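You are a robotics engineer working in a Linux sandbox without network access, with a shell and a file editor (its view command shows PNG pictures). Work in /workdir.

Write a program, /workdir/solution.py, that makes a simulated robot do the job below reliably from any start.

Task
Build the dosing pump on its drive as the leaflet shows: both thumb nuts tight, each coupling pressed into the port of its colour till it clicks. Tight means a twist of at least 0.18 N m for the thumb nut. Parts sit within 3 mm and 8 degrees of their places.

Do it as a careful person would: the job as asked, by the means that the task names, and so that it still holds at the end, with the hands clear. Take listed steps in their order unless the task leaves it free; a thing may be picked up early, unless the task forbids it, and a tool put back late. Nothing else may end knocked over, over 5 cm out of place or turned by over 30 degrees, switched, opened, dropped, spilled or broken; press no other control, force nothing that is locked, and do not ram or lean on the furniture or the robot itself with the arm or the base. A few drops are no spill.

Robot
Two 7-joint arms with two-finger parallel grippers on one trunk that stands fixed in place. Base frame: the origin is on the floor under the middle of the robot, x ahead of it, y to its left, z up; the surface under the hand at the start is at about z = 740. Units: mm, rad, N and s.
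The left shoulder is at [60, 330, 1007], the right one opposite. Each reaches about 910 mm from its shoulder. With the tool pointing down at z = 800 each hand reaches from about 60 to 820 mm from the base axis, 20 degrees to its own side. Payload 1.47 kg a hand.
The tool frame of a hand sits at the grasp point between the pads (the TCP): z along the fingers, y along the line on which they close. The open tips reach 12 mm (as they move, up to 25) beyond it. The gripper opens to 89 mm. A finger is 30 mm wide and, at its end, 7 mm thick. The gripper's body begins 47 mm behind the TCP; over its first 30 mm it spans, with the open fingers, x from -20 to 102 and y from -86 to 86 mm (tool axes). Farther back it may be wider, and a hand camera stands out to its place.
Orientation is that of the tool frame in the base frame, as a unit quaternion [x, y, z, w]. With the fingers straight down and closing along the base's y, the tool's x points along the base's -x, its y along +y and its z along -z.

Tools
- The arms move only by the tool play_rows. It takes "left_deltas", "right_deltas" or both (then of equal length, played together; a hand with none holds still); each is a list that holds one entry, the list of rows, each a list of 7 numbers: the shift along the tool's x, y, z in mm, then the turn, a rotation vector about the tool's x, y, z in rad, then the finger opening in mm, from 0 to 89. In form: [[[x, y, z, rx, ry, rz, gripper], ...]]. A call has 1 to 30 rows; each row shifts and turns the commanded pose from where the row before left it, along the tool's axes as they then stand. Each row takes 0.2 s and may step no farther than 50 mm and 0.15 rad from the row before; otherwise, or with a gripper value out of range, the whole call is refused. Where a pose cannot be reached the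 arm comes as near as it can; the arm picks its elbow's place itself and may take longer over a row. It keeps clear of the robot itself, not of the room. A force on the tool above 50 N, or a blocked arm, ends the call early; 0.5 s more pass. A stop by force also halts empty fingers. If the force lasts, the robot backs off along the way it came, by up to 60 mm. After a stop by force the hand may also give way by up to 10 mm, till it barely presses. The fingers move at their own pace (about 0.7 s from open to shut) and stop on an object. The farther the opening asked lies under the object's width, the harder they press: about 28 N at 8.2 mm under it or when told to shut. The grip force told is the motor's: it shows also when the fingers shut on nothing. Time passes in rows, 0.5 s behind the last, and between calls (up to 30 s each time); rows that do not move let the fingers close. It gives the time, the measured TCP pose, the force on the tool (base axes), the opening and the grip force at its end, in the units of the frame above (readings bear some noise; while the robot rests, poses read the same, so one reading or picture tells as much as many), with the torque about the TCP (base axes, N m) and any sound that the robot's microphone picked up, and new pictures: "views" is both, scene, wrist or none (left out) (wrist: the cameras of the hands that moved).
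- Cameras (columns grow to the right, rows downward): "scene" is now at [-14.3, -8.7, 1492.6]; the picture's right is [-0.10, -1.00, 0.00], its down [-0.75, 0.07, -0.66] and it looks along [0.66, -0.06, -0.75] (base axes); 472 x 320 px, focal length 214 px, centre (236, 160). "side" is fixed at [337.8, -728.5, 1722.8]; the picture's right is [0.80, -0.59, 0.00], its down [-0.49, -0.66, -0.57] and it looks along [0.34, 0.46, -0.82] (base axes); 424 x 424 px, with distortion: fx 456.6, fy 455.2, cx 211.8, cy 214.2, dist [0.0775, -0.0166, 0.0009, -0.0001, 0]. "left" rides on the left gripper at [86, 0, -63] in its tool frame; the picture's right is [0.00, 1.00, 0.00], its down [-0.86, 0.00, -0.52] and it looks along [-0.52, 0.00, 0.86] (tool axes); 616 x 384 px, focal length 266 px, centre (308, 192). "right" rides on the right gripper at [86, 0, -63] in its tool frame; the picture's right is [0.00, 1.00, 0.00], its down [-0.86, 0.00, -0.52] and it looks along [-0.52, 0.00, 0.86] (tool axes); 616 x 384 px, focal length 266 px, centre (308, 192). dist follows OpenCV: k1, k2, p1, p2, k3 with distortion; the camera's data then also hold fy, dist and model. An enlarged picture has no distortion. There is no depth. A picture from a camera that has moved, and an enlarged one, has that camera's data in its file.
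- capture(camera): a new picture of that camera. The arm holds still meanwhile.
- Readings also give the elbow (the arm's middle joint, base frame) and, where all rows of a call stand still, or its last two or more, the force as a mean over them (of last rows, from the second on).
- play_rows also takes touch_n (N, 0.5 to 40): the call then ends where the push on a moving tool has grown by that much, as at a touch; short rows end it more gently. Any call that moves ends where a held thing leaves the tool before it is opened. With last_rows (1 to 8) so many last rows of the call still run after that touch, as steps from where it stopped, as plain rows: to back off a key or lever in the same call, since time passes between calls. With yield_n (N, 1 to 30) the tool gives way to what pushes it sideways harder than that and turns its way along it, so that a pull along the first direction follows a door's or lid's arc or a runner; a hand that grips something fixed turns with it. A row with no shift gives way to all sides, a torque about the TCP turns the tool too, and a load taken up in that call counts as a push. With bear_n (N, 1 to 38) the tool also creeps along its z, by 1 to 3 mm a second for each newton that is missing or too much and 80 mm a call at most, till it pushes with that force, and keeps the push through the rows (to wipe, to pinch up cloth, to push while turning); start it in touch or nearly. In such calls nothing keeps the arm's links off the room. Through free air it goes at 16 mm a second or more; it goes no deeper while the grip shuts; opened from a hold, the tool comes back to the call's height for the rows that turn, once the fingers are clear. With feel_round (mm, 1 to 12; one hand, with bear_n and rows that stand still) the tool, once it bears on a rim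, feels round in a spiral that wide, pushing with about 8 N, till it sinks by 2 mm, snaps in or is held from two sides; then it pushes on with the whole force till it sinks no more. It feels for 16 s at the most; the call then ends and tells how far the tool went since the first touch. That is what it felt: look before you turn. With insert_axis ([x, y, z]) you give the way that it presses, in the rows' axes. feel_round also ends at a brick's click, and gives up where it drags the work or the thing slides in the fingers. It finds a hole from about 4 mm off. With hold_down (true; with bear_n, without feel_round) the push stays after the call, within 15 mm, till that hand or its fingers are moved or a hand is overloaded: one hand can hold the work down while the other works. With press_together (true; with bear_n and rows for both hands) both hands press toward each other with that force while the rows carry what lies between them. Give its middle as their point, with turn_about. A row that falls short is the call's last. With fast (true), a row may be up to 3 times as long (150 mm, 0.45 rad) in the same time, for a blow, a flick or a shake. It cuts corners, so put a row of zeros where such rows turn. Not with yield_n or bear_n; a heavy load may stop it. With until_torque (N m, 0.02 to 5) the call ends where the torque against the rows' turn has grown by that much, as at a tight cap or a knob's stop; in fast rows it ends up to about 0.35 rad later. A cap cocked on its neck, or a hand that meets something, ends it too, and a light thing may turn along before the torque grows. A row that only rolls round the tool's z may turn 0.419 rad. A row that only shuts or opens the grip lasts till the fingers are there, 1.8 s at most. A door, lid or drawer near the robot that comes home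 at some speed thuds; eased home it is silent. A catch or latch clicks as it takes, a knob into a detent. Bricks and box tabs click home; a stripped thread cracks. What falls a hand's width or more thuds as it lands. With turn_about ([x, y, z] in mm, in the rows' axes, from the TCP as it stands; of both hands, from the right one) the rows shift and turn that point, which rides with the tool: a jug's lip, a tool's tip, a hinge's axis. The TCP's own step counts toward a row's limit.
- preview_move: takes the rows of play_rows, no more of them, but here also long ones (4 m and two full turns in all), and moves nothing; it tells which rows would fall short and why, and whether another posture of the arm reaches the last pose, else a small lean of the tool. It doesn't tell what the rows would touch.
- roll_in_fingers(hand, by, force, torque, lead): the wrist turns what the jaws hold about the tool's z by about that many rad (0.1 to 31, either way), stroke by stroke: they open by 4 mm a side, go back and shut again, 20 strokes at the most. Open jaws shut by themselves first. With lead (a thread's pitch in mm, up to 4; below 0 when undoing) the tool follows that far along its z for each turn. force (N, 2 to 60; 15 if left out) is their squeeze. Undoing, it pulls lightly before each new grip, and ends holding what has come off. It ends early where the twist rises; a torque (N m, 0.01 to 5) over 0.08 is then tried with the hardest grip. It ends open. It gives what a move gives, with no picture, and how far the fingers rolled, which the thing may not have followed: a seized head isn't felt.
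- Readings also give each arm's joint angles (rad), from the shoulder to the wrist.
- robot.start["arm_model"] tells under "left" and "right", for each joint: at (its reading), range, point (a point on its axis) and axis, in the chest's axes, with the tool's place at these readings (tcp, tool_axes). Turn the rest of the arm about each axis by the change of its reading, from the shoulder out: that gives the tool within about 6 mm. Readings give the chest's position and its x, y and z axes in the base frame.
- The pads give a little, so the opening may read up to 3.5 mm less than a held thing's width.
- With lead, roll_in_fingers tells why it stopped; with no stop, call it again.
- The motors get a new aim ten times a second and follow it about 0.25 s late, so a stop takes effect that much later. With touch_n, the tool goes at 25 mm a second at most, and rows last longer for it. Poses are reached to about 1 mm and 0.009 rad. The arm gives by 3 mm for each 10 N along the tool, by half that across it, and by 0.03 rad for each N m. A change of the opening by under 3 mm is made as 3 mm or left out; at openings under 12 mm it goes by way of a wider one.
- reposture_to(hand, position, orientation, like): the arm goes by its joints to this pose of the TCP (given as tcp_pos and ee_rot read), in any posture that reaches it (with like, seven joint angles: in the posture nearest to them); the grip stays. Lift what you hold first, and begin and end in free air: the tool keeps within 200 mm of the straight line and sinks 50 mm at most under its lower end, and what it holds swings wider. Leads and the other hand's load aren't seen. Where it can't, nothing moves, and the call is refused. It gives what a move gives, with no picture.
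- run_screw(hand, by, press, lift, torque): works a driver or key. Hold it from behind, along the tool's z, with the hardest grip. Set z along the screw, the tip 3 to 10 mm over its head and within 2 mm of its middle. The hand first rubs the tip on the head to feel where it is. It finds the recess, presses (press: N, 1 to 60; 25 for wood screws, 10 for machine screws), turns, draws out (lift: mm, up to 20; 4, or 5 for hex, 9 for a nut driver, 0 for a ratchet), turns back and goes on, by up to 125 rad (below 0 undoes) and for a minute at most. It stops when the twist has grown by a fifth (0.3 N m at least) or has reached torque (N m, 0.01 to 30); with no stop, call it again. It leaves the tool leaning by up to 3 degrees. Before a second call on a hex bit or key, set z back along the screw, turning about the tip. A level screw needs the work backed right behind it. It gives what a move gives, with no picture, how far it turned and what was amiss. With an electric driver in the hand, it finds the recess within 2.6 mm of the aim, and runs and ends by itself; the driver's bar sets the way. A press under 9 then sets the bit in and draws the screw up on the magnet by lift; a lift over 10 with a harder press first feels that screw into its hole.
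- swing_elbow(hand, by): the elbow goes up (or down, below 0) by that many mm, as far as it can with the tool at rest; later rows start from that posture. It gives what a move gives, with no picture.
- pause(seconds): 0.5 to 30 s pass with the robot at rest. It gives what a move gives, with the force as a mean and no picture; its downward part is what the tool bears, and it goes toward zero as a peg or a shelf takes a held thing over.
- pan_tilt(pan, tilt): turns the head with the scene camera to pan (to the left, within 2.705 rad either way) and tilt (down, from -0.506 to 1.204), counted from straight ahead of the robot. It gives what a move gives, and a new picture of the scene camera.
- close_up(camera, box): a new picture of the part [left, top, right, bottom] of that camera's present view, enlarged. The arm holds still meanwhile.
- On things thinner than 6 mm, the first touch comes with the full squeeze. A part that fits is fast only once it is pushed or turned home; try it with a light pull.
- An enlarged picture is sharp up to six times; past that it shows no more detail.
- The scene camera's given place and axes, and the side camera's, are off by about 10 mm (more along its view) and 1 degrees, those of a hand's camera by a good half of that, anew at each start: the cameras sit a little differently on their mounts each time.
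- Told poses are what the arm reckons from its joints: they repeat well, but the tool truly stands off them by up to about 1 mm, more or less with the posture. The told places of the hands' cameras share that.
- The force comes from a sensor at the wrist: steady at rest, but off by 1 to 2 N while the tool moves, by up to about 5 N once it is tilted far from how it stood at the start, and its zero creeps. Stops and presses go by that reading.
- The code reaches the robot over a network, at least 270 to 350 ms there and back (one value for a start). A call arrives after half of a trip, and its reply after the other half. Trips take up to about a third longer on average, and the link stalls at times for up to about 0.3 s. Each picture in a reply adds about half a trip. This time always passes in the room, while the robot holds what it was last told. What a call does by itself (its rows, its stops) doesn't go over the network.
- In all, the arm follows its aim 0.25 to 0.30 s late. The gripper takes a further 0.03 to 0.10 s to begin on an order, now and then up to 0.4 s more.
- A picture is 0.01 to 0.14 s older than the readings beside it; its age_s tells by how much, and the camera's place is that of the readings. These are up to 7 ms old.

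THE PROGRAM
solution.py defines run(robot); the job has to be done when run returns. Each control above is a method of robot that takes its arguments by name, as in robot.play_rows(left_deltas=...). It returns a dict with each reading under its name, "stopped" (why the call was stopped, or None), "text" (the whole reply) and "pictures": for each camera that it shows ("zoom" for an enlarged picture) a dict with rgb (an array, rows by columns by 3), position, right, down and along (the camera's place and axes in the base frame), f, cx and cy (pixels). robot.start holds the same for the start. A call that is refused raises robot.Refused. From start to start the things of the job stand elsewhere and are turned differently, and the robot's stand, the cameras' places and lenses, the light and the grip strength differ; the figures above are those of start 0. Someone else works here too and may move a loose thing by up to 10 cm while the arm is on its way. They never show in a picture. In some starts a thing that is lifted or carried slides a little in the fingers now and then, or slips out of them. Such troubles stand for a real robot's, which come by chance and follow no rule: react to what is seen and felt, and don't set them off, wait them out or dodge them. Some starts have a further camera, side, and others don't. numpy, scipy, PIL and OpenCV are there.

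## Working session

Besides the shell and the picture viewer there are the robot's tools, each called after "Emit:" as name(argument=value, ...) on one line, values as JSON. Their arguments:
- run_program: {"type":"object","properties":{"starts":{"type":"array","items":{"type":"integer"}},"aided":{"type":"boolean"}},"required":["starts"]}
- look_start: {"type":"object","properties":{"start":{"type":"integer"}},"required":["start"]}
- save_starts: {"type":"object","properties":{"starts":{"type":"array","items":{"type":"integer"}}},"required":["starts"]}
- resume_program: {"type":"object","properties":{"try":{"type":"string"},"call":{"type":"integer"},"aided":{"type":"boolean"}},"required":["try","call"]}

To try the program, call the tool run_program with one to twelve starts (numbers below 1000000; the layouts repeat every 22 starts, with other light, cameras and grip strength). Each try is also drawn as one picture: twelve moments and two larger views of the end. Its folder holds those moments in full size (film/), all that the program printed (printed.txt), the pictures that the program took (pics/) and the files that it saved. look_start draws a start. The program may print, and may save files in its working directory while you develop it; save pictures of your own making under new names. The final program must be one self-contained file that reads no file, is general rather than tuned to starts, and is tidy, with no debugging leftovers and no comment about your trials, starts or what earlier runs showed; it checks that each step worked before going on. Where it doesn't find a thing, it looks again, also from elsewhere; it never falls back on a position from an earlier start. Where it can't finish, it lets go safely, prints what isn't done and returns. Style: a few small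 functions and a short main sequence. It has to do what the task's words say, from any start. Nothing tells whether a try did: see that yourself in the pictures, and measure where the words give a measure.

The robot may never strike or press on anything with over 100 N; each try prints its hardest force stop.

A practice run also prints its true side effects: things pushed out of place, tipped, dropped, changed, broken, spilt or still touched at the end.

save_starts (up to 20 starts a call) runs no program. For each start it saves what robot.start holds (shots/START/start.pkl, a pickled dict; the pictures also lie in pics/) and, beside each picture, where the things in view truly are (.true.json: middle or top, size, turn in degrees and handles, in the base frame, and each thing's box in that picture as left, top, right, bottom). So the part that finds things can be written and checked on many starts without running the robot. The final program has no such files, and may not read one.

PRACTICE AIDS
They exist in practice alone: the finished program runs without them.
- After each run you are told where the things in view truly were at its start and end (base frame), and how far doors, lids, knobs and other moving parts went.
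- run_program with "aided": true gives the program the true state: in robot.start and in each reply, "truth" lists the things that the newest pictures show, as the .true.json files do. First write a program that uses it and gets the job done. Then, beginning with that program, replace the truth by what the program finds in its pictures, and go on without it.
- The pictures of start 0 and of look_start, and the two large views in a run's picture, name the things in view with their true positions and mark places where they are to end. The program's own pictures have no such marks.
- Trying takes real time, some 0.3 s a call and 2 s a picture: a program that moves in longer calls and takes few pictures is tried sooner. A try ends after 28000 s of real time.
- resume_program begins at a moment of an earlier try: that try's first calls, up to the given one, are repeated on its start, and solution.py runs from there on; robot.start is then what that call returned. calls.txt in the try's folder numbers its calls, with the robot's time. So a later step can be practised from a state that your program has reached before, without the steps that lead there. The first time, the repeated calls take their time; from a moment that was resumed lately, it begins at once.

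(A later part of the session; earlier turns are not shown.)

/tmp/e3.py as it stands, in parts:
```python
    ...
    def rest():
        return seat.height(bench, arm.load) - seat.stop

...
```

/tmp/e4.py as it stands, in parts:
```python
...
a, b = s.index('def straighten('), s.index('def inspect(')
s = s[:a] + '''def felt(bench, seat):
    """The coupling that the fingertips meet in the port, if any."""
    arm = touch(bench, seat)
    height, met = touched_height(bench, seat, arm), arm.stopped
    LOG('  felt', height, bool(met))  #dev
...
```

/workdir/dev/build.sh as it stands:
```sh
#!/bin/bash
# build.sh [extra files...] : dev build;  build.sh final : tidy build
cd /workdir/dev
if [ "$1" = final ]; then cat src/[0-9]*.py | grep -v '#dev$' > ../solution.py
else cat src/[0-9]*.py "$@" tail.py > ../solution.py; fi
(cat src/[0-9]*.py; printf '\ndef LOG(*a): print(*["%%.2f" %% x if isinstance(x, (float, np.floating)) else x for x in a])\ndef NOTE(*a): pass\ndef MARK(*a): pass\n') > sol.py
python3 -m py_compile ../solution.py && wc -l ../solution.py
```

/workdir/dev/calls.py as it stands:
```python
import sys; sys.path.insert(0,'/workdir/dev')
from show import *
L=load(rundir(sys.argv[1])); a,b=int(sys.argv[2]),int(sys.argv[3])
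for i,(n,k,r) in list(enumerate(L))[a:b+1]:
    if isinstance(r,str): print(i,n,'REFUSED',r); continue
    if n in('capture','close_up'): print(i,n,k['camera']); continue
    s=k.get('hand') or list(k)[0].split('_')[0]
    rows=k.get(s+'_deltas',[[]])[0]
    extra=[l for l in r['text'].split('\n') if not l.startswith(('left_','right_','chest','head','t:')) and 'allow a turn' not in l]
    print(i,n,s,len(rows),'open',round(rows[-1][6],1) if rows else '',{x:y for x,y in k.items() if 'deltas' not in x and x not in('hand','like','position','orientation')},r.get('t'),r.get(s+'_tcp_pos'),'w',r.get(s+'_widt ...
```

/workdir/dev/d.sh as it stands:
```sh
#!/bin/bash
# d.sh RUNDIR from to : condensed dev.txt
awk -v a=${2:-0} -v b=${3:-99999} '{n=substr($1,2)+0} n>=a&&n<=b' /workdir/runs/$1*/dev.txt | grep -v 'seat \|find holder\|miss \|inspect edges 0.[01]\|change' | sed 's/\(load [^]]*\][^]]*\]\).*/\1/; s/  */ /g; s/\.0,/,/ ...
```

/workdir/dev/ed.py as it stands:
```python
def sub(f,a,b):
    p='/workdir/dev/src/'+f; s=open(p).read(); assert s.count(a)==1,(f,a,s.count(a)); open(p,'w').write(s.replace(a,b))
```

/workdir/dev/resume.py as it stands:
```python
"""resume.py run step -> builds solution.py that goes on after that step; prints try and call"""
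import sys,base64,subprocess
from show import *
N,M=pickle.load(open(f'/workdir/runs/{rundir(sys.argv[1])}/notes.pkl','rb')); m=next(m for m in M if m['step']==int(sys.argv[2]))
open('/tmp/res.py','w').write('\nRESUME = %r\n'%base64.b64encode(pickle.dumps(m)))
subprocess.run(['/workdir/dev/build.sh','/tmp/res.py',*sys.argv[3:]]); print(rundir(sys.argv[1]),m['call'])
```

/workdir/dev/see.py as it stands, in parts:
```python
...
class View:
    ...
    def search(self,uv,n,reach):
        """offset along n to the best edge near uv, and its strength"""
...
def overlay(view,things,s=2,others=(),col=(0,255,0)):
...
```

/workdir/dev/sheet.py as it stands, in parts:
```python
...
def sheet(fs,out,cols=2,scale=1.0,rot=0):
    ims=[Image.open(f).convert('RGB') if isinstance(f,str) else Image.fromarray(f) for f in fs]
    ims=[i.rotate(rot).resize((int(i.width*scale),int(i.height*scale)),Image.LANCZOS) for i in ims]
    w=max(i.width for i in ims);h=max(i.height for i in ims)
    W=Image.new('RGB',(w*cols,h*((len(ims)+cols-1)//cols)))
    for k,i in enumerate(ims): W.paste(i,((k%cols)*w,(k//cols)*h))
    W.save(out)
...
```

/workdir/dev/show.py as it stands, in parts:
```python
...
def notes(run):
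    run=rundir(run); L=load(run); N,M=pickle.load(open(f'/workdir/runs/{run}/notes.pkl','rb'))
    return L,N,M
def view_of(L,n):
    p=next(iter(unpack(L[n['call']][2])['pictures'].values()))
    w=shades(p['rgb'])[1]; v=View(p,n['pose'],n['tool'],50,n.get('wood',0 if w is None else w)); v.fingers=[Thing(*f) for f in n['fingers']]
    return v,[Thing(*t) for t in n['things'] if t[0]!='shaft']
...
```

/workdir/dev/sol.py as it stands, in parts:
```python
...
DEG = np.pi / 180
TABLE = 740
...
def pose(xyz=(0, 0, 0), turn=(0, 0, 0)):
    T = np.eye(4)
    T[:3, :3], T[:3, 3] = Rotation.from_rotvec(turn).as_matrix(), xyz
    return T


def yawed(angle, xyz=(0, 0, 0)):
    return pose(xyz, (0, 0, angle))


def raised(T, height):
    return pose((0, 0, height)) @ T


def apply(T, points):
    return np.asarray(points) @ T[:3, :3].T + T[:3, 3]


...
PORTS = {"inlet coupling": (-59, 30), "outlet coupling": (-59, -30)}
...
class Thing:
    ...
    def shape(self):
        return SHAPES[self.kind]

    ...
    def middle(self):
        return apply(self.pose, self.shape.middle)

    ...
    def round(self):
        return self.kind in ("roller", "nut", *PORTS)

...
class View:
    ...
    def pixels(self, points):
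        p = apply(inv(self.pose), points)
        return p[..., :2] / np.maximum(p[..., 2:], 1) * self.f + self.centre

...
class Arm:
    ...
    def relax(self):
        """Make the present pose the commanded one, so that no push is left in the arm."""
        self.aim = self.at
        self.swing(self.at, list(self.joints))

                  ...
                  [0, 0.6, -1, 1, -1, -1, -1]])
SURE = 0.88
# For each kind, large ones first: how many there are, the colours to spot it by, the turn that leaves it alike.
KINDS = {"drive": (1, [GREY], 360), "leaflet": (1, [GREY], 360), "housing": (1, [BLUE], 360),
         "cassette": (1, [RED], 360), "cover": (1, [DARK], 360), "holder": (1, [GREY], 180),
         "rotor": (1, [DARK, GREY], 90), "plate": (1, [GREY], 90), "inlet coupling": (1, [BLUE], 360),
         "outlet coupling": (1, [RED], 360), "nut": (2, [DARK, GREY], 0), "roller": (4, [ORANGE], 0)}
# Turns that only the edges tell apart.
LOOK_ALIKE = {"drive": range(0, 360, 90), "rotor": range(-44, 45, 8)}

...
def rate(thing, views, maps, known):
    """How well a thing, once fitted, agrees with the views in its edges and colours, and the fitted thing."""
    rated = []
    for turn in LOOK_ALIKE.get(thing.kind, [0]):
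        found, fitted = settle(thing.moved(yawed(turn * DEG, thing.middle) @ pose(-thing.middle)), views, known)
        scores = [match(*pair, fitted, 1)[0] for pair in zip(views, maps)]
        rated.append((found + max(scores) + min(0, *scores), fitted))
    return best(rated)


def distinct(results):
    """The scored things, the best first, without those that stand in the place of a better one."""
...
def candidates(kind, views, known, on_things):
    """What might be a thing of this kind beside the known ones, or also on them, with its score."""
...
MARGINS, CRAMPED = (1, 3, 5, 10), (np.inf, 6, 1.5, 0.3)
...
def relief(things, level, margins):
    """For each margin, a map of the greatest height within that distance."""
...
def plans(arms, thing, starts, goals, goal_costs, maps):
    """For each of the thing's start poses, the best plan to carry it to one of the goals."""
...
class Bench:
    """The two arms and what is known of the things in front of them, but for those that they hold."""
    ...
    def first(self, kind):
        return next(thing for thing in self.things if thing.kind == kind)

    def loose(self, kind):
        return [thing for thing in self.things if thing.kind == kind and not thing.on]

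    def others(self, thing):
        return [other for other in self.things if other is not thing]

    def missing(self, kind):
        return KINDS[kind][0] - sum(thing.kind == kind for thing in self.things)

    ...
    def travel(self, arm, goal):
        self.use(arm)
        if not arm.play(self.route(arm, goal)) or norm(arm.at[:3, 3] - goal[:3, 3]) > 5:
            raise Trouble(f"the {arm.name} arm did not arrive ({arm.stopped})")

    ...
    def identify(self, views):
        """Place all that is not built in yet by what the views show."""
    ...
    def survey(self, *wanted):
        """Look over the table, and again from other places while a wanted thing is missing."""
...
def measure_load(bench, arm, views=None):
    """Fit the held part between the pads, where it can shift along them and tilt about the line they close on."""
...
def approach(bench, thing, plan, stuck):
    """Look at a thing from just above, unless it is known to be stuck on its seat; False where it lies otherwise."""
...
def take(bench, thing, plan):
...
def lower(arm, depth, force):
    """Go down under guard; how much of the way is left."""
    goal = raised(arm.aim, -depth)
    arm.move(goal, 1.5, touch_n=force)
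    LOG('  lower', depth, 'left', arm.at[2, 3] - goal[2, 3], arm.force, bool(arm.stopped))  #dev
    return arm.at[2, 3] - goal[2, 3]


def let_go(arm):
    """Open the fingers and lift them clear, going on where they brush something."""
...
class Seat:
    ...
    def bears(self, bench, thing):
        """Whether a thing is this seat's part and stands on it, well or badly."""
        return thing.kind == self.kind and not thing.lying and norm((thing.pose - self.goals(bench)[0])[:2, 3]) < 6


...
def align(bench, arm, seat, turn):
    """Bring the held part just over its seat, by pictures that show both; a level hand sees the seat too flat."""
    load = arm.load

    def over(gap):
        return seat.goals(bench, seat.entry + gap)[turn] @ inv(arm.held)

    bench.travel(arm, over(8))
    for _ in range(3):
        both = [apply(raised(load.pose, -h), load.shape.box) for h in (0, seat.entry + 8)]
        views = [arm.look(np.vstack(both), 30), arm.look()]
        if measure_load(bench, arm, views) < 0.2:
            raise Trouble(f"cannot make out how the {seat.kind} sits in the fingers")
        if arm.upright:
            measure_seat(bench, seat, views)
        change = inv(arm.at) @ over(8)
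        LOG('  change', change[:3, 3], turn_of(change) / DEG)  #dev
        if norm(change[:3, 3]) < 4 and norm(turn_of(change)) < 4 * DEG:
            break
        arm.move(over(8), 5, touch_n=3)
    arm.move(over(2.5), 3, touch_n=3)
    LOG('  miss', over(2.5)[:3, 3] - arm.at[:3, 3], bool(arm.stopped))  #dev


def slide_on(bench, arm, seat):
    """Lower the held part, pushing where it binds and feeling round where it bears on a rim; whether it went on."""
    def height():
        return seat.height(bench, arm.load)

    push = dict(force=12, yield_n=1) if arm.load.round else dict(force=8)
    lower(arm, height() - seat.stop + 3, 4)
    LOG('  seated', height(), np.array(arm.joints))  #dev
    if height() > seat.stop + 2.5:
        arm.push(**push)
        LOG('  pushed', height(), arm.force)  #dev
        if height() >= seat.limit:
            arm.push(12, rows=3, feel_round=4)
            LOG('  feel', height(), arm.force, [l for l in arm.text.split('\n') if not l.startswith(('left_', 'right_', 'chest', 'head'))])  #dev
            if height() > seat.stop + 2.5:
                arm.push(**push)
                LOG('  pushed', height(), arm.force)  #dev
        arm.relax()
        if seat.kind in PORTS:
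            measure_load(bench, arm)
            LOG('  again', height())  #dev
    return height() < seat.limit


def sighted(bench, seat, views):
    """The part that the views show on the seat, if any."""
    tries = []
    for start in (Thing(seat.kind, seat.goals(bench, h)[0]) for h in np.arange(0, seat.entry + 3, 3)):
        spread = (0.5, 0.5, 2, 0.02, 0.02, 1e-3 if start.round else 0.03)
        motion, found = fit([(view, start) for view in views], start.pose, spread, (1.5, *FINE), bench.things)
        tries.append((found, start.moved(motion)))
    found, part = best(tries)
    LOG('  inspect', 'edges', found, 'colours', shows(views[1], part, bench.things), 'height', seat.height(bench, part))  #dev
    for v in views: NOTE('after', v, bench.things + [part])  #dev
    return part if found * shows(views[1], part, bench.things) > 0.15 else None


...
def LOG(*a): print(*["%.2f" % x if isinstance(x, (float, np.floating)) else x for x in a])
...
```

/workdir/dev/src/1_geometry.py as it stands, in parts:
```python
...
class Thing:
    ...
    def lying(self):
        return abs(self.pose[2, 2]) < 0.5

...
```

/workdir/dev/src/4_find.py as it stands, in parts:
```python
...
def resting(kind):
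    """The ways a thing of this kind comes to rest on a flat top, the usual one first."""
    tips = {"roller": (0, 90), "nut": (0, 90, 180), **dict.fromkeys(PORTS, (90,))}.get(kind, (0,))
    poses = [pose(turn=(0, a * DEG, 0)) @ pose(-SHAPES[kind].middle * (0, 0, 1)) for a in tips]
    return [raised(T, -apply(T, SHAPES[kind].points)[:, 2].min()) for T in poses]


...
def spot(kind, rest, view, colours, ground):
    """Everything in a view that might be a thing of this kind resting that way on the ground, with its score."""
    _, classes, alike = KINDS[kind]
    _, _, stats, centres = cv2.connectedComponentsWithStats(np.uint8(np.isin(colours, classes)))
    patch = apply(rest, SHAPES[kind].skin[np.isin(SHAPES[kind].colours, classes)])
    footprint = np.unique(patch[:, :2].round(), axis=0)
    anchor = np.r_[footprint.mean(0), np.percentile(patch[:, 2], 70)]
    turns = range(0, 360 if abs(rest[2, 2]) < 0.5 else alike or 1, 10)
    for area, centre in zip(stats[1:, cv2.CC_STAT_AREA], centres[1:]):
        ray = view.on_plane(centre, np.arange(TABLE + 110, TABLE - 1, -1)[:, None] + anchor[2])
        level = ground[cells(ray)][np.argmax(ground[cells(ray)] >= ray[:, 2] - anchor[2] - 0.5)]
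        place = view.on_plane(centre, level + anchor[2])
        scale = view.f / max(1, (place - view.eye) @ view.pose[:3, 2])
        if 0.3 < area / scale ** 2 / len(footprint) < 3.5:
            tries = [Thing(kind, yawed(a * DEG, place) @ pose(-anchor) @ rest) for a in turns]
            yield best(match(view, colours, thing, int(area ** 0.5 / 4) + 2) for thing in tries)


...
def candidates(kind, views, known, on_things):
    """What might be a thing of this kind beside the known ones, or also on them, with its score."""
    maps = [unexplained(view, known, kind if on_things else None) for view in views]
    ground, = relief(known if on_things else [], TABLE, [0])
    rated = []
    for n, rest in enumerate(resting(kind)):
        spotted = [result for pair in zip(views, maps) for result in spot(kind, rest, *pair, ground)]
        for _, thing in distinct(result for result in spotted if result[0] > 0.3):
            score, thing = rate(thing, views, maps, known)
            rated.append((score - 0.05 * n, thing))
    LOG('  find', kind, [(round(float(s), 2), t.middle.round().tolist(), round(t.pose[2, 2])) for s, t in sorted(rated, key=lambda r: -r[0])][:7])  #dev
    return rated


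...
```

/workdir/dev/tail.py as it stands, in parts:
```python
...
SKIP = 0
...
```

```bash
cd /workdir; python3 - <<'E'
import glob,re,collections
D=collections.defaultdict(list)
for d in sorted(glob.glob('/workdir/runs/0*_start*')):
    r=d.split('/')[-1]
    if r<'028': continue
    for l in open(d+'/dev.txt'):
        m=re.search(r'\] (\S+( coupling)?) \[.* (left|right) cost',l)
        if m: kind=m[1]
        m=re.search(r'\[(\d+)\]   load (\S+)',l)
        if m: D[kind].append((float(m[2]),r[1:3]+'_'+r[9:]+':'+m[1]))
for k,v in D.items(): print(k,len(v),sorted(v)[:6])
E
python3 dev/nuts.py 29 roller | grep -v ' s-\?[0-3]\.' | grep ' s'; python3 dev/nuts.py 29 rotor | grep ' s' | cut -c1-130
```

```text
29_17 l lean 0  L(-0.0 -0.1 0) L(2.3 -1.6 2) S0.52 s19.2 f-1.2
29_18 l lean 15 L(0.1 -0.3 0) L(-0.9 1.6 -0) S0.57 L(-0.3 1.0 -1) S0.56 s9.5[0.3 0.5] f2.7[2.5 0.1]
29_20 r lean 0  L(0.4 -0.6 1) L(0.2 0.3 0) S0.34 s18.2[0.1 0.3] f-1.8[-0.7 0.3]
29_3 l lean 0  L(-0.2 -0.6 0) L(0.7 -0.6 -0) S0.53 s18.6 f-0.9
29_3 l lean 10 L(0.1 0.2 1) L(0.1 -0.3 0) S0.49 s19.1 f-0.1
31_19 l lean 0  L(0.3 -1.3 0) L(0.4 -0.4 -0) S0.45 s18.8[0.2 0.3] f-0.7[-0.3 1.7]
32_20 r lean 0  L(0.3 -0.3 0) L(0.4 -0.1 0) S0.31 s18.9 f-2.7
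32_20 l lean 0  L(0.1 0.1 1) L(1.1 -0.6 3) S0.40 s19.5 f-0.8
32_21 r lean 20 L(0.2 -1.0 0) L(-0.3 0.6 -0) S0.55 s20.1 f-0.0
32_22 r lean 0  L(-0.8 0.4 0) L(0.5 -0.7 0) S0.37 s17.6 f-1.8
32_24 r lean 0  L(0.2 0.1 0) L(0.8 -0.1 0) S0.44 s19.9[-0.3 0.1] f-0.3[-0.8 0.9]
32_24 r lean 10 L(0.5 -0.3 0) L(0.7 -0.2 -1) S0.45 s20.6[0.6 0.5] f-0.4[-0.7 -0.6]
41_24 r lean 10 L(-0.2 0.2 1) L(0.5 -0.1 -0) S0.42 s20.0[0.2 -0.6] p-0.2[-1.9 0.7]
29_13 r lean 10 L(-0.1 0.2 -0) L(0.2 -0.1 0) S0.52 s0.1[0.2 0.3]
29_17 l lean 10 L(0.1 -0.6 -0) L(0.0 0.6 0) S0.77 s-0.4
29_18 l lean 10 L(-0.3 0.4 -1) L(0.1 -0.1 0) S0.77 s0.2[-0.2 0.4]
29_20 r lean 0  L(0.1 -0.7 -0) L(0.0 -3.6 -0) S0.45 L(-0.2 0.1 0) S0.43 s16.6[0.2 -0.1] f-1.8[-2.3 -0.6]
29_3 r lean 0  L(0.0 0.3 -0) L(0.1 -0.7 -0) S0.55 s-0.0
31_19 r lean 0  L(0.1 -0.4 -0) L(0.5 0.0 0) S0.65 s15.5[-0.5 -0.1] f-0.8[-0.8 -0.1]
32_20 r lean 0  L(-0.2 -0.2 -1) L(0.3 -0.3 0) S0.51 s16.2 f-0.8
32_21 r lean 10 L(-0.5 -0.2 -0) L(-0.1 -0.0 0) S0.65 s0.5
32_22 l lean 25 L(-0.2 0.8 0) L(0.7 -0.8 -0) S0.71 s0.5
32_23 r lean 0  L(0.0 -0.2 -0) L(0.4 -0.2 -0) S0.75 s15.7 f-2.1
32_24 r lean 0  L(0.4 0.6 -0) L(0.5 -0.1 0) S0.68 s17.0[0.5 0.1] f-0.1[-0.7 -0.2]
32_26 r lean 0  L(-0.5 -0.8 -2) L(0.1 -0.4 0) S0.69 s16.9[0.4 0.5] f16.8[2.1 -4.2] L(-0.5 1.4 -1) s15.7[-0.9 -0.2] f15.8[-9.8 6.8]
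32_26 r lean 0  L(-0.5 0.1 -1) L(0.2 -0.2 0) S0.40 s17.0[0.6 -0.0] f-1.3[-1.6 -2.3]
39_25 r lean 0  L(0.6 -0.1 0) L(-0.2 0.2 0) S0.51 s17.3 p17.5 f-1.1Traceback (most recent call last):
  File "<stdin>", line 6, in <module>
FileNotFoundError: [Errno 2] No such file or directory: '/workdir/runs/033_start22/dev.txt'
```

```bash
cd /workdir; head -c 700 shots/0/pics/000_scene.true.json | tr -d ' \n'; echo; python3 - <<'E'
import glob,re,collections,os
D=collections.defaultdict(list)
for d in sorted(glob.glob('/workdir/runs/0*_start*')):
    r=d.split('/')[-1]
    if r<'028' or not os.path.exists(d+'/dev.txt'): continue
    for l in open(d+'/dev.txt'):
        m=re.search(r'\] (\S+( coupling)?) \[.* (left|right) cost',l)
        if m: kind=m[1]
        m=re.search(r'\[(\d+)\]   load (\S+)',l)
        if m: D[kind].append((float(m[2]),r[1:3]+'_'+r[9:]+':'+m[1]))
for k,v in D.items(): print(k,len(v),sorted(v)[:5])
E
```

```text
{"time_s":0.0,"things":[{"name":"pumprotor","centre":[767.0,-26.0,753.0],"size":[64.0,64.0,26.0],"yaw":16.0,"tilt":0,"foot_top_z":[740.0,766.0],"box":[218,136,231,147]},{"name":"pumproller","centre":[493.0,-6.0,748.0],"size":[18.0,18.0,16.0],"yaw":-146.0,"tilt":0,"foot_top_z":[740.0,756.0]},{"name":"pumproller","centre":[762.0,278.0,748.0],"size":[18.0,18.0,16.0],"yaw":8.0,"tilt":0,"foot_top_z":[740.0,756.0]},{"name":"pumproller","centre":[684.0,204.0,748.0],"size":[18.0,18.0,16.0],"yaw":-94.0,"tilt":0,"foot_top_z":[740.0,756.0]},{"name":"rotorplate","centre":[647.0,151.0,750.0],"size":[43.0,43.0,20.0],
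rotor 65 [(0.31, '32_26:38'), (0.31, '32_26:49'), (0.32, '32_26:41'), (0.33, '32_26:57'), (0.38, '32_26:105')]
roller 151 [(0.11, '41_24:233'), (0.16, '41_24:236'), (0.17, '41_24:195'), (0.18, '41_24:192'), (0.39, '32_26:121')]
plate 28 [(0.32, '32_26:186'), (0.4, '29_18:172'), (0.4, '32_21:183'), (0.43, '32_21:148'), (0.44, '32_20:159')]
housing 26 [(0.5, '32_24:138'), (0.54, '32_26:204'), (0.56, '28_16:141'), (0.56, '32_26:201'), (0.57, '32_24:135')]
cassette 24 [(0.56, '32_24:154'), (0.57, '32_26:220'), (0.58, '32_26:217'), (0.59, '29_17:293'), (0.6, '28_16:157')]
cover 24 [(0.35, '28_16:169'), (0.39, '29_17:305'), (0.42, '32_24:169'), (0.42, '32_26:236'), (0.43, '31_19:184')]
nut 54 [(0.16, '43_24:93'), (0.26, '43_24:96'), (0.39, '32_24:206'), (0.45, '32_20:227'), (0.46, '32_22:222')]
inlet coupling 47 [(0.41, '29_13:280'), (0.42, '37_22:16'), (0.43, '32_24:230'), (0.46, '29_17:393'), (0.47, '29_17:379')]
outlet coupling 39 [(0.44, '32_24:275'), (0.46, '32_20:393'), (0.47, '29_18:326'), (0.47, '31_19:300'), (0.47, '36_22:129')]
```

```bash
cd /workdir/dev; cat > /tmp/e.py <<'E'
from ed import sub
s=open('src/6_job.py').read()
a=s.index('def slide_on'); b=s.index('def sighted')
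s=s[:a]+'''def slide_on(bench, arm, seat):
    """Lower the held part, pushing where it binds and feeling round where it bears on a rim; whether it went on."""
    part = arm.load

    def height():
        return seat.height(bench, part)

    def push():
        on_flat_rim = seat.kind == "nut" and height() > seat.entry - 3.5
        if height() > seat.stop + 2.5 and not on_flat_rim:
            arm.push(**(dict(force=12, yield_n=1) if part.round else dict(force=8)))
            LOG('  pushed', height(), arm.force)  #dev

    lower(arm, height() - seat.stop + 3, 4)
    LOG('  seated', height(), np.array(arm.joints))  #dev
    if height() > seat.stop + 2.5:
        push()
        if height() >= seat.limit:
            arm.push(12, rows=3, feel_round=3 if seat.kind == "nut" else 4)
            LOG('  feel', height(), arm.force, [l for l in arm.text.split('\\n') if not l.startswith(('left_', 'right_', 'chest', 'head'))])  #dev
            push()
        arm.relax()
        if part.round and (measure_load(bench, arm) < MADE_OUT or part.pose[2, 2] < np.cos(15 * DEG)):
            LOG('  ASKEW', height())  #dev
            return False
    return height() < seat.limit and seat.bears(bench, part)


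'''+s[b:]
open('src/6_job.py','w').write(s)
sub('6_job.py','views) < 0.2:','views) < MADE_OUT:')
sub('4_find.py','SURE = 0.88\n','''# The least score of a thing that is found, and the least share of edges of a held part that is made out.
SURE, MADE_OUT = 0.88, 0.27
''')
sub('4_find.py','''"rotor": range(-44, 45, 8)}''','''"rotor": range(-44, 45, 8), "lying nut": range(0, 360, 20)}''')
sub('4_find.py','''LOOK_ALIKE.get(thing.kind, [0])''','''LOOK_ALIKE.get(f"lying {thing.kind}" if thing.lying else thing.kind, [0])''')
E
PYTHONPATH=. python3 /tmp/e.py; ./build.sh; cd ..; cat > /tmp/t6.py <<'E'
import sys,time; sys.path.insert(0,'/workdir/dev')
from show import *
import sol
sol.LOG=lambda *a:None
L,N,M=notes('43_24'); ims=[]
for n in N:
    if n['tag']=='hover':
        v,things=view_of(L,n); t,o=things[0],[x for x in things[1:] if x.kind!='nut']; t0=time.time()
        c=sorted(candidates('nut',[v],o,False),key=lambda r:-r[0])
        print(n['call'],[(round(float(s),2),round(x.pose[2,2]),x.middle.round()[:2].tolist()) for s,x in c if s>.8],round(time.time()-t0,1))
        u=v.pixels(t.middle).astype(int)*3; ims.append(overlay(v,[x for s,x in distinct(c) if s>.88],3,gamma=.6)[u[1]-200:u[1]+120,u[0]-140:u[0]+140])
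S=[n for n in N if n['tag']=='survey']
for k in (0,8,16):
    V=[view_of(L,n)[0] for n in S[k:k+8]]; o=[t for t in view_of(L,S[k])[1] if t.kind!='nut']; t0=time.time()
    c=sorted(candidates('nut',V,o,False),key=lambda r:-r[0]); print([(round(float(s),2),round(x.pose[2,2]),x.middle.round()[:2].tolist()) for s,x in c if s>.6],round(time.time()-t0,1))
sheet(ims,'/tmp/s.png',6,.8)
E
OMP_NUM_THREADS=1 python3 /tmp/t6.py
```

```text
1536 ../solution.py
5 [(1.48, 1, [702.0, -57.0]), (1.12, 0, [701.0, -55.0]), (1.11, -1, [707.0, -57.0])] 0.7
35 [(1.06, 1, [425.0, 90.0]), (0.98, 0, [423.0, 93.0]), (0.9, -1, [425.0, 88.0])] 0.8
84 [(1.36, 0, [683.0, 103.0]), (0.84, 1, [683.0, 106.0])] 0.4
89 [(1.07, 0, [426.0, 92.0]), (0.99, 1, [424.0, 91.0]), (0.9, -1, [421.0, 89.0])] 0.5
174 [(1.39, 0, [683.0, 103.0]), (0.84, 1, [683.0, 106.0])] 0.4
184 [(1.59, 1, [700.0, 26.0]), (1.11, -1, [697.0, 25.0]), (1.09, 0, [702.0, 28.0])] 0.6
186 [(1.5, 1, [700.0, 25.0]), (1.14, 0, [698.0, 27.0]), (1.09, -1, [697.0, 27.0])] 0.5
[(1.12, 1, [437.0, 68.0]), (0.97, -1, [437.0, 69.0]), (0.96, 0, [437.0, 67.0])] 5.3
[(1.14, 0, [685.0, 102.0]), (1.1, 1, [685.0, 104.0]), (0.98, 0, [428.0, 90.0]), (0.94, -1, [684.0, 107.0]), (0.94, 1, [427.0, 91.0]), (0.83, -1, [428.0, 90.0])] 8.1
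[(1.12, 0, [684.0, 102.0]), (1.11, 1, [684.0, 105.0]), (0.9, -1, [684.0, 107.0])] 7.2
```

View /tmp/s.png

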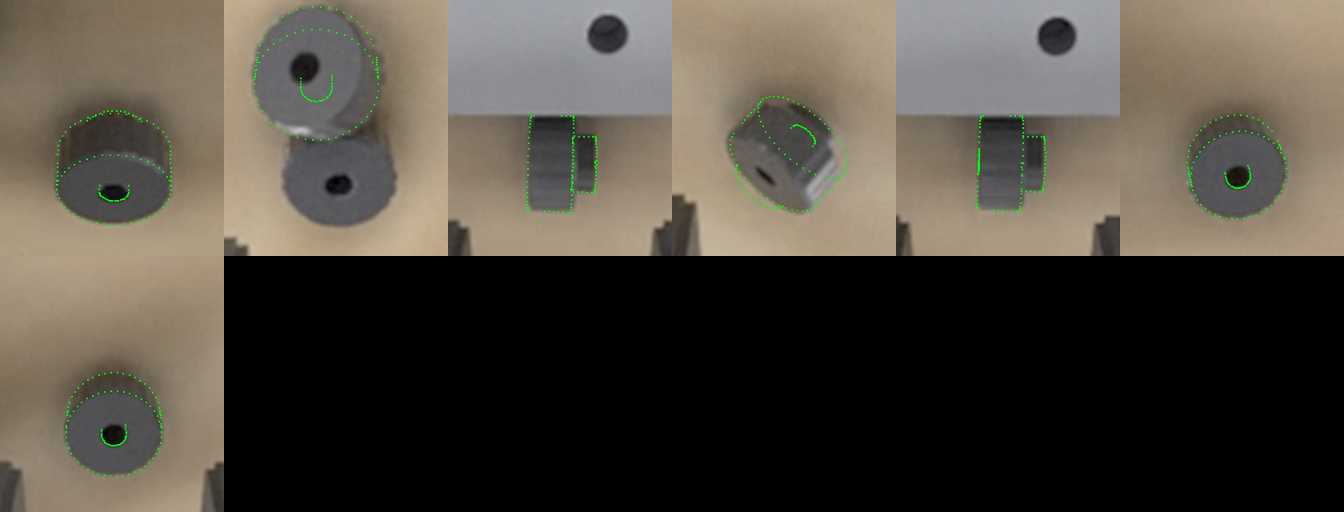

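```bash
cd /workdir/dev; cat > /tmp/e.py <<'E'
from ed import sub
sub('4_find.py','"nut": (0, 90, 180)','"nut": (0, 90, 48, 180)')
sub('4_find.py','360 if abs(rest[2, 2]) < 0.5 else','360 if Thing(kind, rest).lying else')
sub('4_find.py','score - 0.05 * n, thing','score - 0.05 * (n > 0), thing')
sub('1_geometry.py','return abs(self.pose[2, 2]) < 0.5','return abs(self.pose[2, 2]) < 0.8')
E
PYTHONPATH=. python3 /tmp/e.py; ./build.sh; cd ..; sed -i 's/round(x.pose\[2,2\])/round(float(x.pose[2,2]),1)/g; s/,6,.8)/,7,.6)/' /tmp/t6.py; OMP_NUM_THREADS=1 python3 /tmp/t6.py
```

```text
1536 ../solution.py
5 [(1.48, 1.0, [702.0, -57.0]), (1.16, -1.0, [707.0, -57.0]), (1.14, 0.7, [701.0, -56.0]), (1.12, -0.0, [701.0, -55.0])] 1.1
35 [(1.34, 0.7, [426.0, 90.0]), (1.06, 1.0, [425.0, 90.0]), (0.98, -0.0, [423.0, 93.0]), (0.95, -1.0, [425.0, 88.0])] 1.4
84 [(1.36, 0.0, [683.0, 103.0]), (0.84, 1.0, [683.0, 106.0]), (0.83, 0.7, [684.0, 103.0])] 0.6
89 [(1.3, 0.7, [427.0, 91.0]), (1.07, 0.0, [426.0, 92.0]), (0.99, 1.0, [424.0, 91.0]), (0.95, -1.0, [421.0, 89.0])] 0.8
174 [(1.39, 0.0, [683.0, 103.0]), (0.86, 0.7, [685.0, 104.0]), (0.84, 1.0, [683.0, 106.0])] 0.6
184 [(1.59, 1.0, [700.0, 26.0]), (1.32, 0.7, [699.0, 26.0]), (1.16, -1.0, [697.0, 25.0]), (1.09, -0.0, [702.0, 28.0])] 1.0
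186 [(1.5, 1.0, [700.0, 25.0]), (1.3, 0.7, [699.0, 26.0]), (1.14, 0.0, [698.0, 27.0]), (1.14, -1.0, [697.0, 27.0])] 0.9
[(1.12, 1.0, [437.0, 68.0]), (1.03, 0.7, [439.0, 70.0]), (1.02, -1.0, [437.0, 69.0]), (0.96, 0.0, [437.0, 67.0])] 7.0
[(1.14, -0.0, [685.0, 102.0]), (1.1, 1.0, [685.0, 104.0]), (1.08, 0.7, [430.0, 90.0]), (1.01, 0.7, [683.0, 103.0]), (0.99, -1.0, [684.0, 107.0]), (0.98, 0.0, [428.0, 90.0]), (0.94, 1.0, [427.0, 91.0]), (0.88, -1.0, [428.0, 90.0])] 12.3
[(1.12, -0.0, [684.0, 102.0]), (1.11, 1.0, [684.0, 105.0]), (1.04, 0.7, [685.0, 105.0]), (0.95, -1.0, [684.0, 107.0])] 10.0
```

View /tmp/s.png

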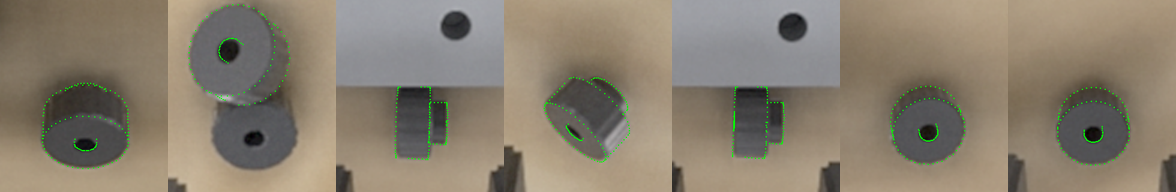

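```bash
cd /workdir/dev; cat t_find.py; cat > x_tip.py <<'E'

_leaflet, _build, _first = leaflet, build, [True]
def leaflet():
    return _leaflet()[:SKIP + (4 if SKIP < 5 else 2)]
def tip(bench, thing, tilt, dy):
    maps = relief(bench.others(thing), TABLE, MARGINS)
    rest = pose(turn=(0, tilt * DEG, 0)) @ pose(-thing.shape.middle)
    rest = raised(rest, 1 - apply(rest, thing.shape.points)[:, 2].min())
    y = bench.first('drive').pose[1, 3]
    stops = [yawed(a * DEG, (440, y + dy, TABLE + h)) @ rest for a in range(0, 360, 30) for h in (0, 6, 15, 30)]
    plan, = plans(bench.arms, thing, [thing.pose], stops, np.tile((0, 6, 15, 30), 12), maps)
    LOG('TIP', plan.cost)
    if plan.arm and approach(bench, thing, plan, False):
        take(bench, thing, plan)
        bench.travel(plan.arm, plan.goal @ inv(plan.arm.held))
        let_go(plan.arm)
        return True
def build(bench, seat):
    if _first.pop() if _first else False:
        for k, thing in enumerate(bench.loose(seat.kind)):
            tip(bench, thing, 65 if seat.kind == 'roller' else (55, 85)[k], (-90, 150, 30, 260)[k])
        bench.survey(seat.kind)
        if seat.kind == 'nut':
            t = min(bench.loose('nut'), key=lambda t: t.pose[2, 2])
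            tip(bench, t, 160, 150) or tip(bench, t, 160, 150)
            bench.survey(seat.kind)
    _build(bench, seat)
E
python3 resume.py 32_24 8 x_tip.py
```

```text
import sys; sys.path.insert(0,'dev')
from off import *
from sol import *
import time
S=pickle.load(open('dev/surveys.pkl','rb'))
NAME={'pump rotor':'rotor','pump roller':'roller','rotor plate':'plate','pump housing':'housing','tube cassette':'cassette','pump cover':'cover','thumb nut':'nut','coupling holder':'holder'}
W={}
for run in list(S)[int(sys.argv[1])::2]:
    t=time.time(); views=S[run]; known=[]; T=truth(int(run.split('start')[1])); line=''
    for kind,(n,_,_) in KINDS.items():
        if kind=='leaflet':
            known.append(find_leaflet(views,known[0])); p=known[-1].pose; line+=f' leaf {p[:2,3].round()} {turn_of(p)[2]/DEG:.0f}'; continue
        r=find(kind,views,known,740)
        if kind=='drive':
            d,f=settle(r[0][2],views,[],(3,2,1.5,1,1),5); line+=f' {d.pose[:3,3].round(1)} {turn_of(d.pose)[2]/DEG:.1f}'
        line+=f' {kind[:4]}'
        for j,(s,f,th) in enumerate(r[:n+1]):
            e=min([norm(th.middle[:2]-x['centre'][:2]) for x in T if NAME.get(x['name'],x['name'])==kind]+[99])
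            line+=f' {s:.2f}/{f:.2f}'+(f'/{e:.0f}' if 1.5<e<99 and j<n else '') if j<n else f' ({s:.2f}/{f:.2f})'
        known+=[x[2] for x in r[:n]]
    print(run,'%.0fs'%(time.time()-t),line,flush=True)
    W[run]=[(k.kind,k.pose) for k in known]
pickle.dump(W,open(f'dev/worlds{sys.argv[1]}.pkl','wb'))
1565 ../solution.py
032_start24 175
```

```bash
cd /workdir; cat > dev/t_find.py <<'E'
"""first survey of every logged whole run: which things are missing or unusual"""
import sys,time; sys.path.insert(0,'/workdir/dev')
from show import *
import sol
sol.LOG=lambda *a:None
seen=set()
for f in sorted(glob.glob('/workdir/runs/0*/log.pkl'),reverse=True):
    r=f.split('/')[-2]
    try: L,N,M=notes(r)
    except Exception: continue
    S=[n for n in N if n['tag']=='survey' and n['call']<45][:8]
    if len(S)<8 or r[4:] in seen or L[0][2]['t']>1: continue
    seen.add(r[4:]); b=Bench.__new__(Bench); b.things=[]; t0=time.time()
    b.identify([view_of(L,n)[0] for n in S])
    print(r,round(time.time()-t0),[k for k in KINDS if b.missing(k)],[(t.kind,round(float(t.pose[2,2]),1)) for t in b.things if t.kind not in PORTS and t.pose[2,2]<.9],end=' | ',flush=True)
E
OMP_NUM_THREADS=1 nohup python3 dev/t_find.py > /tmp/find.txt 2>&1 &
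```

```text
(no output)
```

Emit:
resume_program(try="032_start24", call=175)

```text
start 24: the program ran to its end; ended at 1590 s after 329 calls; force stops 0; side effects: none; picture: runs/044_start24/film.png
truly, at the start (base frame, mm): pump rotor middle [576.0, 47.0, 753.0], turned 179.0 degrees; pump roller middle [564.0, 147.0, 748.0], turned 25.0 degrees; pump roller middle [479.0, -50.0, 748.0], turned 80.0 degrees; pump roller middle [652.0, 0.0, 748.0], turned -41.0 degrees; pump roller middle [566.0, 110.0, 748.0], turned 93.0 degrees; rotor plate middle [506.0, 263.0, 750.0], turned 176.0 degrees; pump housing middle [530.0, -366.0, 753.0], turned -23.0 degrees; tube cassette middle [513.0, -543.0, 752.0], turned -80.0 degrees; pump cover middle [818.0, -450.0, 750.0], turned -179.0 degrees; thumb nut middle [437.0, 72.0, 749.0], turned -135.0 degrees; thumb nut middle [703.0, -57.0, 749.0], turned -95.0 degrees; inlet coupling middle [716.0, -234.0, 748.0], turned -26.0 degrees; outlet coupling middle [764.0, 178.0, 748.0], turned 116.0 degrees; coupling holder middle [720.0, 120.0, 751.0], turned -90.0 degrees
truly, at the end (base frame, mm): 
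nut, try 1: cannot make out how the nut sits in the fingers
nut, try 2: no hand gets at the nut
nut, try 3: no hand gets at the nut
nut, try 4: no hand gets at the nut
nut, try 5: no hand gets at the nut
nut, try 6: no hand gets at the nut
nut, try 7: no hand gets at the nut
nut, try 8: no hand gets at the nut
Stopped: gave up on the nut. Not done: nut.
calls 330 cpu 323
```

```bash
cd /workdir; cat /tmp/find.txt; echo; W=100 dev/d.sh 044 0 215 | grep -v 'find .*let'; python3 dev/show.py 44 hover,lifted 5 0.45
```

```text
032_start26 50 [] [] | 032_start24 50 [] [] | 031_start19 51 [] [] | 029_start20 53 [] [] | 029_start18 55 [] [] | 029_start13 44 [] [] | 028_start16 41 [] [] | 026_start17 48 [] [] | 018_start3 48 [] [] | 018_start21 52 [] [] | 018_start2 57 [] [] | 018_start11 52 [] [] | 018_start1 51 [] [] | 018_start0 47 [] [] | 
[0] TIP 2.39
[2] seen 1.4 [703.0 -56.7 746.9] [-0.8 0.4 0.1]
[2] find nut [(1.52, [704, -57, 749], 1), (1.28, [703, -57, 751], 1), (1.13, [701, -57, 749], -1), (
[4] grip 25.6 25.7 [0. 0.3 0.7]
[6] load 0.4 [0.2 0.1 0.5] [-0.8 2.1 0. ]
[9] TIP 7.82
[12] seen 1.4 [436.8 72.6 747.1] [-0.9 0.4 -0.2 ]
[12] find nut [(1.4, [436, 73, 748], 1), (1.29, [435, 73, 751], 1), (1.25, [440, 73, 749], -1), (1.2
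[14] grip 25.2 25.7 [ 0.4 -0.1 0.2]
[16] load 0.5 [-0.2 0.1 1.0] [ 0.1 1.3 -0. ]
[41] find nut [(1.28, [442, -250, 750], 1), (1.23, [442, -248, 748], 1), (1.21, [441, -8, 751], 0), 
[42] TIP 5.16
[45] seen 1.4 [439.4 -7.3 751.4] [-1.3 0.6 -0.0]
[45] find nut [(1.45, [437, -4, 753], 0), (1.44, [438, -5, 748], 1), (1.32, [437, -6, 751], 1), (1.2
[47] grip 25.2 25.7 [ 0.1 -0.3 0.2]
[49] load 0.2 [-1.0 0.6 -1.2] [-0.2 1.4 0. ]
[70] find nut [(1.35, [444, -11, 747], -1), (1.25, [443, -250, 750], 1), (1.23, [442, -248, 748], 1)
[71] nut [ 442.9 -249.6 750.2] left cost 1.5 width 25.7 lean 10.0 direct
[74] seen 1.7 [ 439.6 -246.8 750.1 ] [-3.2 2.8 -0.1]
[74] find nut [(1.62, [440, -247, 751], 1), (1.29, [441, -247, 748], 1), (1.22, [441, -246, 753], 0)
[74] nut [ 439.6 -246.8 750.1 ] right cost 2.0 width 25.7 lean 15.0 direct
[79] seen 1.6 [ 439.9 -246.3 750.4] [0.2 0.5 0.3]
[79] find nut [(1.62, [441, -247, 751], 1), (1.13, [440, -247, 752], 0), (1.12, [441, -247, 748], 1)
[81] grip 25.6 25.7 [ 0. -0.3 0.3]
[83] load 0.5 [-1.1 -0.3 2.6 ] [ 0.5 -1.6 -0.0]
[86] load 0.4 [ 0.3 0.0 -0.1] [ 0.0 -0.0 -0. ]
[88] lower 14.9 left 14.1 [-0.2 -0.1 0.1] True
[88] seated 17.15
[89] feel 9.6 [0.1 0.6 1.3] ['t: 733.6', "right joints allow a turn about the tool's z of: [4.887, -
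[90] pushed 9.4 [ 0.5 0.4 11.9]
[92] load 0.4 [ 1.2 0.1 -5.0] [-0.1 -4.1 0. ]
[96] inspect edges 0.3 colours 0.9 height 7.06
[99] lower 25 left -0.2 [-0.2 -0.1 0.1] False
[100] roll [ 610.2 -101.8 860.3] [-0.4 -0.4 0.1] ['t: 818.8', 'fingers rolled: 19.024', 'strokes: 7'
[101] roll [ 609.7 -101.5 856.9] [-0.1 -0.3 0.3] ['t: 879.4', 'fingers rolled: 15.708', 'strokes: 6'
[102] roll [ 609.7 -101.2 856.5] [ 0. -0.2 0.1] ['t: 904.4', 'fingers rolled: 2.409', 'strokes: 3', 
[105] inspect edges 0.5 colours 0.9 height -0.35
[105] nut [444.2 -10.5 746.9] left cost 11.5 width 25.7 lean 25.0 relay
[110] seen 1.4 [442.1 -10.5 747.1] [-2.1 -0.0 0.1]
[110] find nut [(1.4, [444, -11, 748], -1), (1.3, [449, -11, 748], 1), (1.08, [451, -12, 751], 1), (
[112] grip 25.6 25.7 [-0.5 -0.9 1.8]
[114] load 0.3 [ 0.3 -0. -1.0] [ 0.1 -2.4 -0. ]
[116] lower 15 left 2.1 [ 0.5 -0.2 0.8] True
[118] nut [ 480. -149.6 752.6] right cost 7.3 width 25.7 lean 10.0 direct
[123] seen -0.5 [ 479.7 -148.9 752.6] [-0.2 0.6 -0. ]
[123] find nut [(1.08, [505, -136, 751], 1), (0.68, [509, -141, 753], 0), (0.57, [509, -141, 749], -
[123] nut [ 505.3 -136.2 750.9] left cost 12.3 width 25.7 lean 20.0 direct
[128] seen 1.0 [ 507.6 -137.7 750.9] [ 2.3 -1.5 -0.0]
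[128] find nut [(1.02, [508, -136, 751], 1), (1.01, [507, -137, 748], 1), (0.97, [505, -136, 753], 0
[128] nudge nut [ 507.6 -137.7 750.9] -8.0 [-22.7 85. 0. ]
[133] lower 45 left -0.7 [ 0. -0.2 0.1] False
[138] seen 1.1 [ 499.2 -113.8 750.5] [-2.0 -0.6 0.1]
[138] find nut [(1.16, [500, -112, 748], -1), (1.15, [499, -115, 751], 1), (1.13, [498, -113, 748], 
[138] nut [ 499.2 -113.8 750.5] left cost 2.8 width 25.7 lean 10.0 direct
[140] seen 1.1 [ 496.7 -113.4 750.3] [-2.4 0.3 -0.1]
[140] find nut [(1.16, [496, -113, 748], 1), (1.14, [500, -112, 748], -1), (1.02, [493, -112, 751], 
[142] grip 25.2 25.7 [0.1 0.3 0.5]
[144] load 0.1 [ 5.7 -0.0 -1.6] [ 0.3 -4.7 -0.0]
[148] load 0.2 [-7.0 0.2 -3.7] [ 0.0 12.0 0.0]
[148] TROUBLE cannot make out how the nut sits in the fingers
[152] lower 15 left 0.4 [ 0.1 -0.1 0.3] False
[184] find nut [(1.3, [497, -114, 747], -1), (1.21, [498, -116, 748], 1), (1.05, [498, -121, 751], 1
[185] TROUBLE no hand gets at the nut
[208] find nut [(1.32, [497, -114, 747], -1), (1.22, [498, -116, 748], 1), (1.11, [496, -117, 751], 
[209] TROUBLE no hand gets at the nut
19
```

View /tmp/s.png

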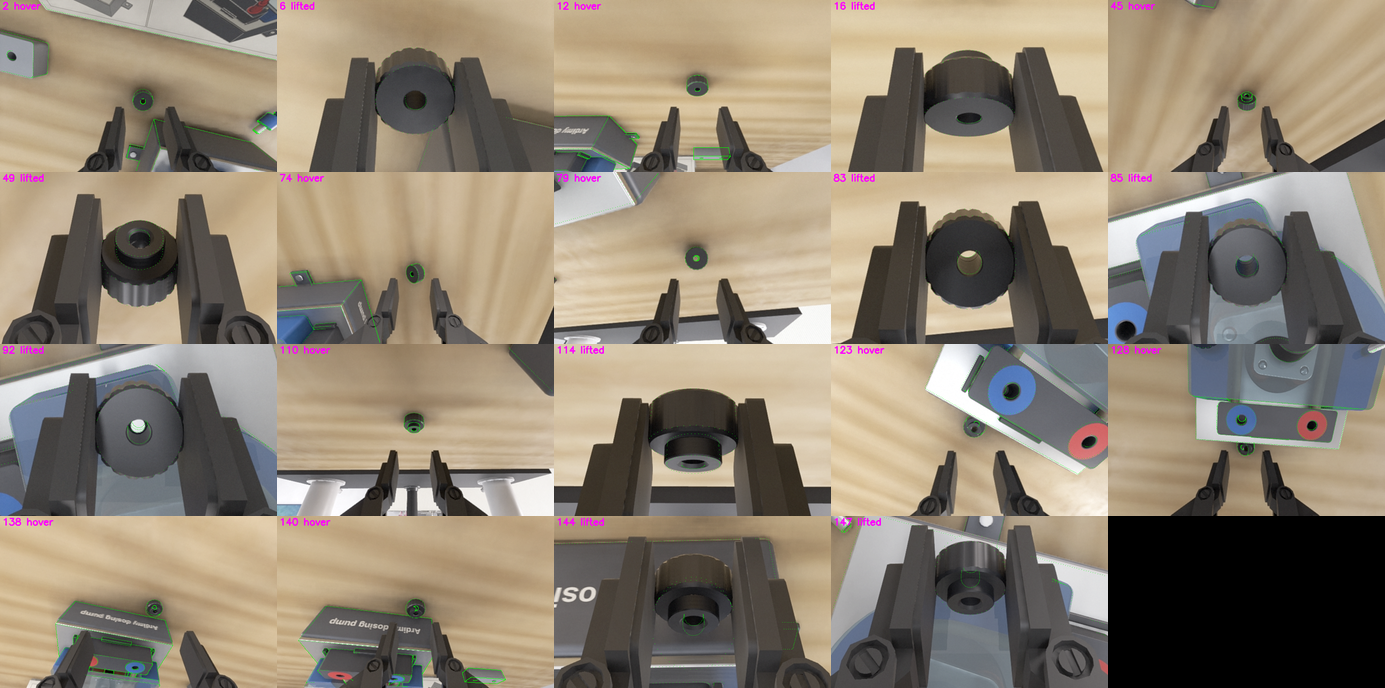

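```bash
cd /workdir; python3 dev/calls.py 44_24 115 118 | cut -c1-130; cat > /tmp/t7.py <<'E'
import sys,time; sys.path.insert(0,'/workdir/dev')
from show import *
L,N,M=notes('44_24'); ims=[]
for n in N:
    if n['tag']=='hover' and n['call'] in (45,123,128,138,140):
        v,things=view_of(L,n); t=things[0]
        u=v.pixels(t.middle).astype(int)*3; ims.append(overlay(v,[t],3,gamma=.6)[u[1]-110:u[1]+110,u[0]-110:u[0]+110])
sheet(ims,'/tmp/s.png',5,1)
E
python3 /tmp/t7.py; for d in runs/0[123]*; do grep -H 'slipped' $d/printed.txt; done | sed 's/runs.//; s/.printed.txt//; s/, try.*//' | tr '\n' ' '
```

```text
115 play_rows left 18 open 16.7 {} 959.4 [461.7, -161.6, 777.2] w 25.6 g 23.3 F [-0.2, 0.0, 0.7]  []
116 play_rows left 11 open 16.7 {'touch_n': 2} 962.4 [462.0, -160.2, 763.4] w 25.6 g 22.7 F [0.5, -0.2, 0.8]  ["stopped in row 11 
117 play_rows left 3 open 31.6 {} 964.2 [461.9, -160.2, 763.4] w 31.7 g 0.2 F [0.2, -0.2, 0.4]  []
118 play_rows left 12 open 31.6 {'touch_n': 4} 967.5 [462.3, -160.6, 809.2] w 31.7 g 0.0 F [0.4, 0.0, 0.2]  []
029_start20:roller 032_start20:roller 032_start21:plate 032_start21:outlet coupling 035_start22:inlet coupling 039_start25:roller 039_start25:roller 039_start25:housing 
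```

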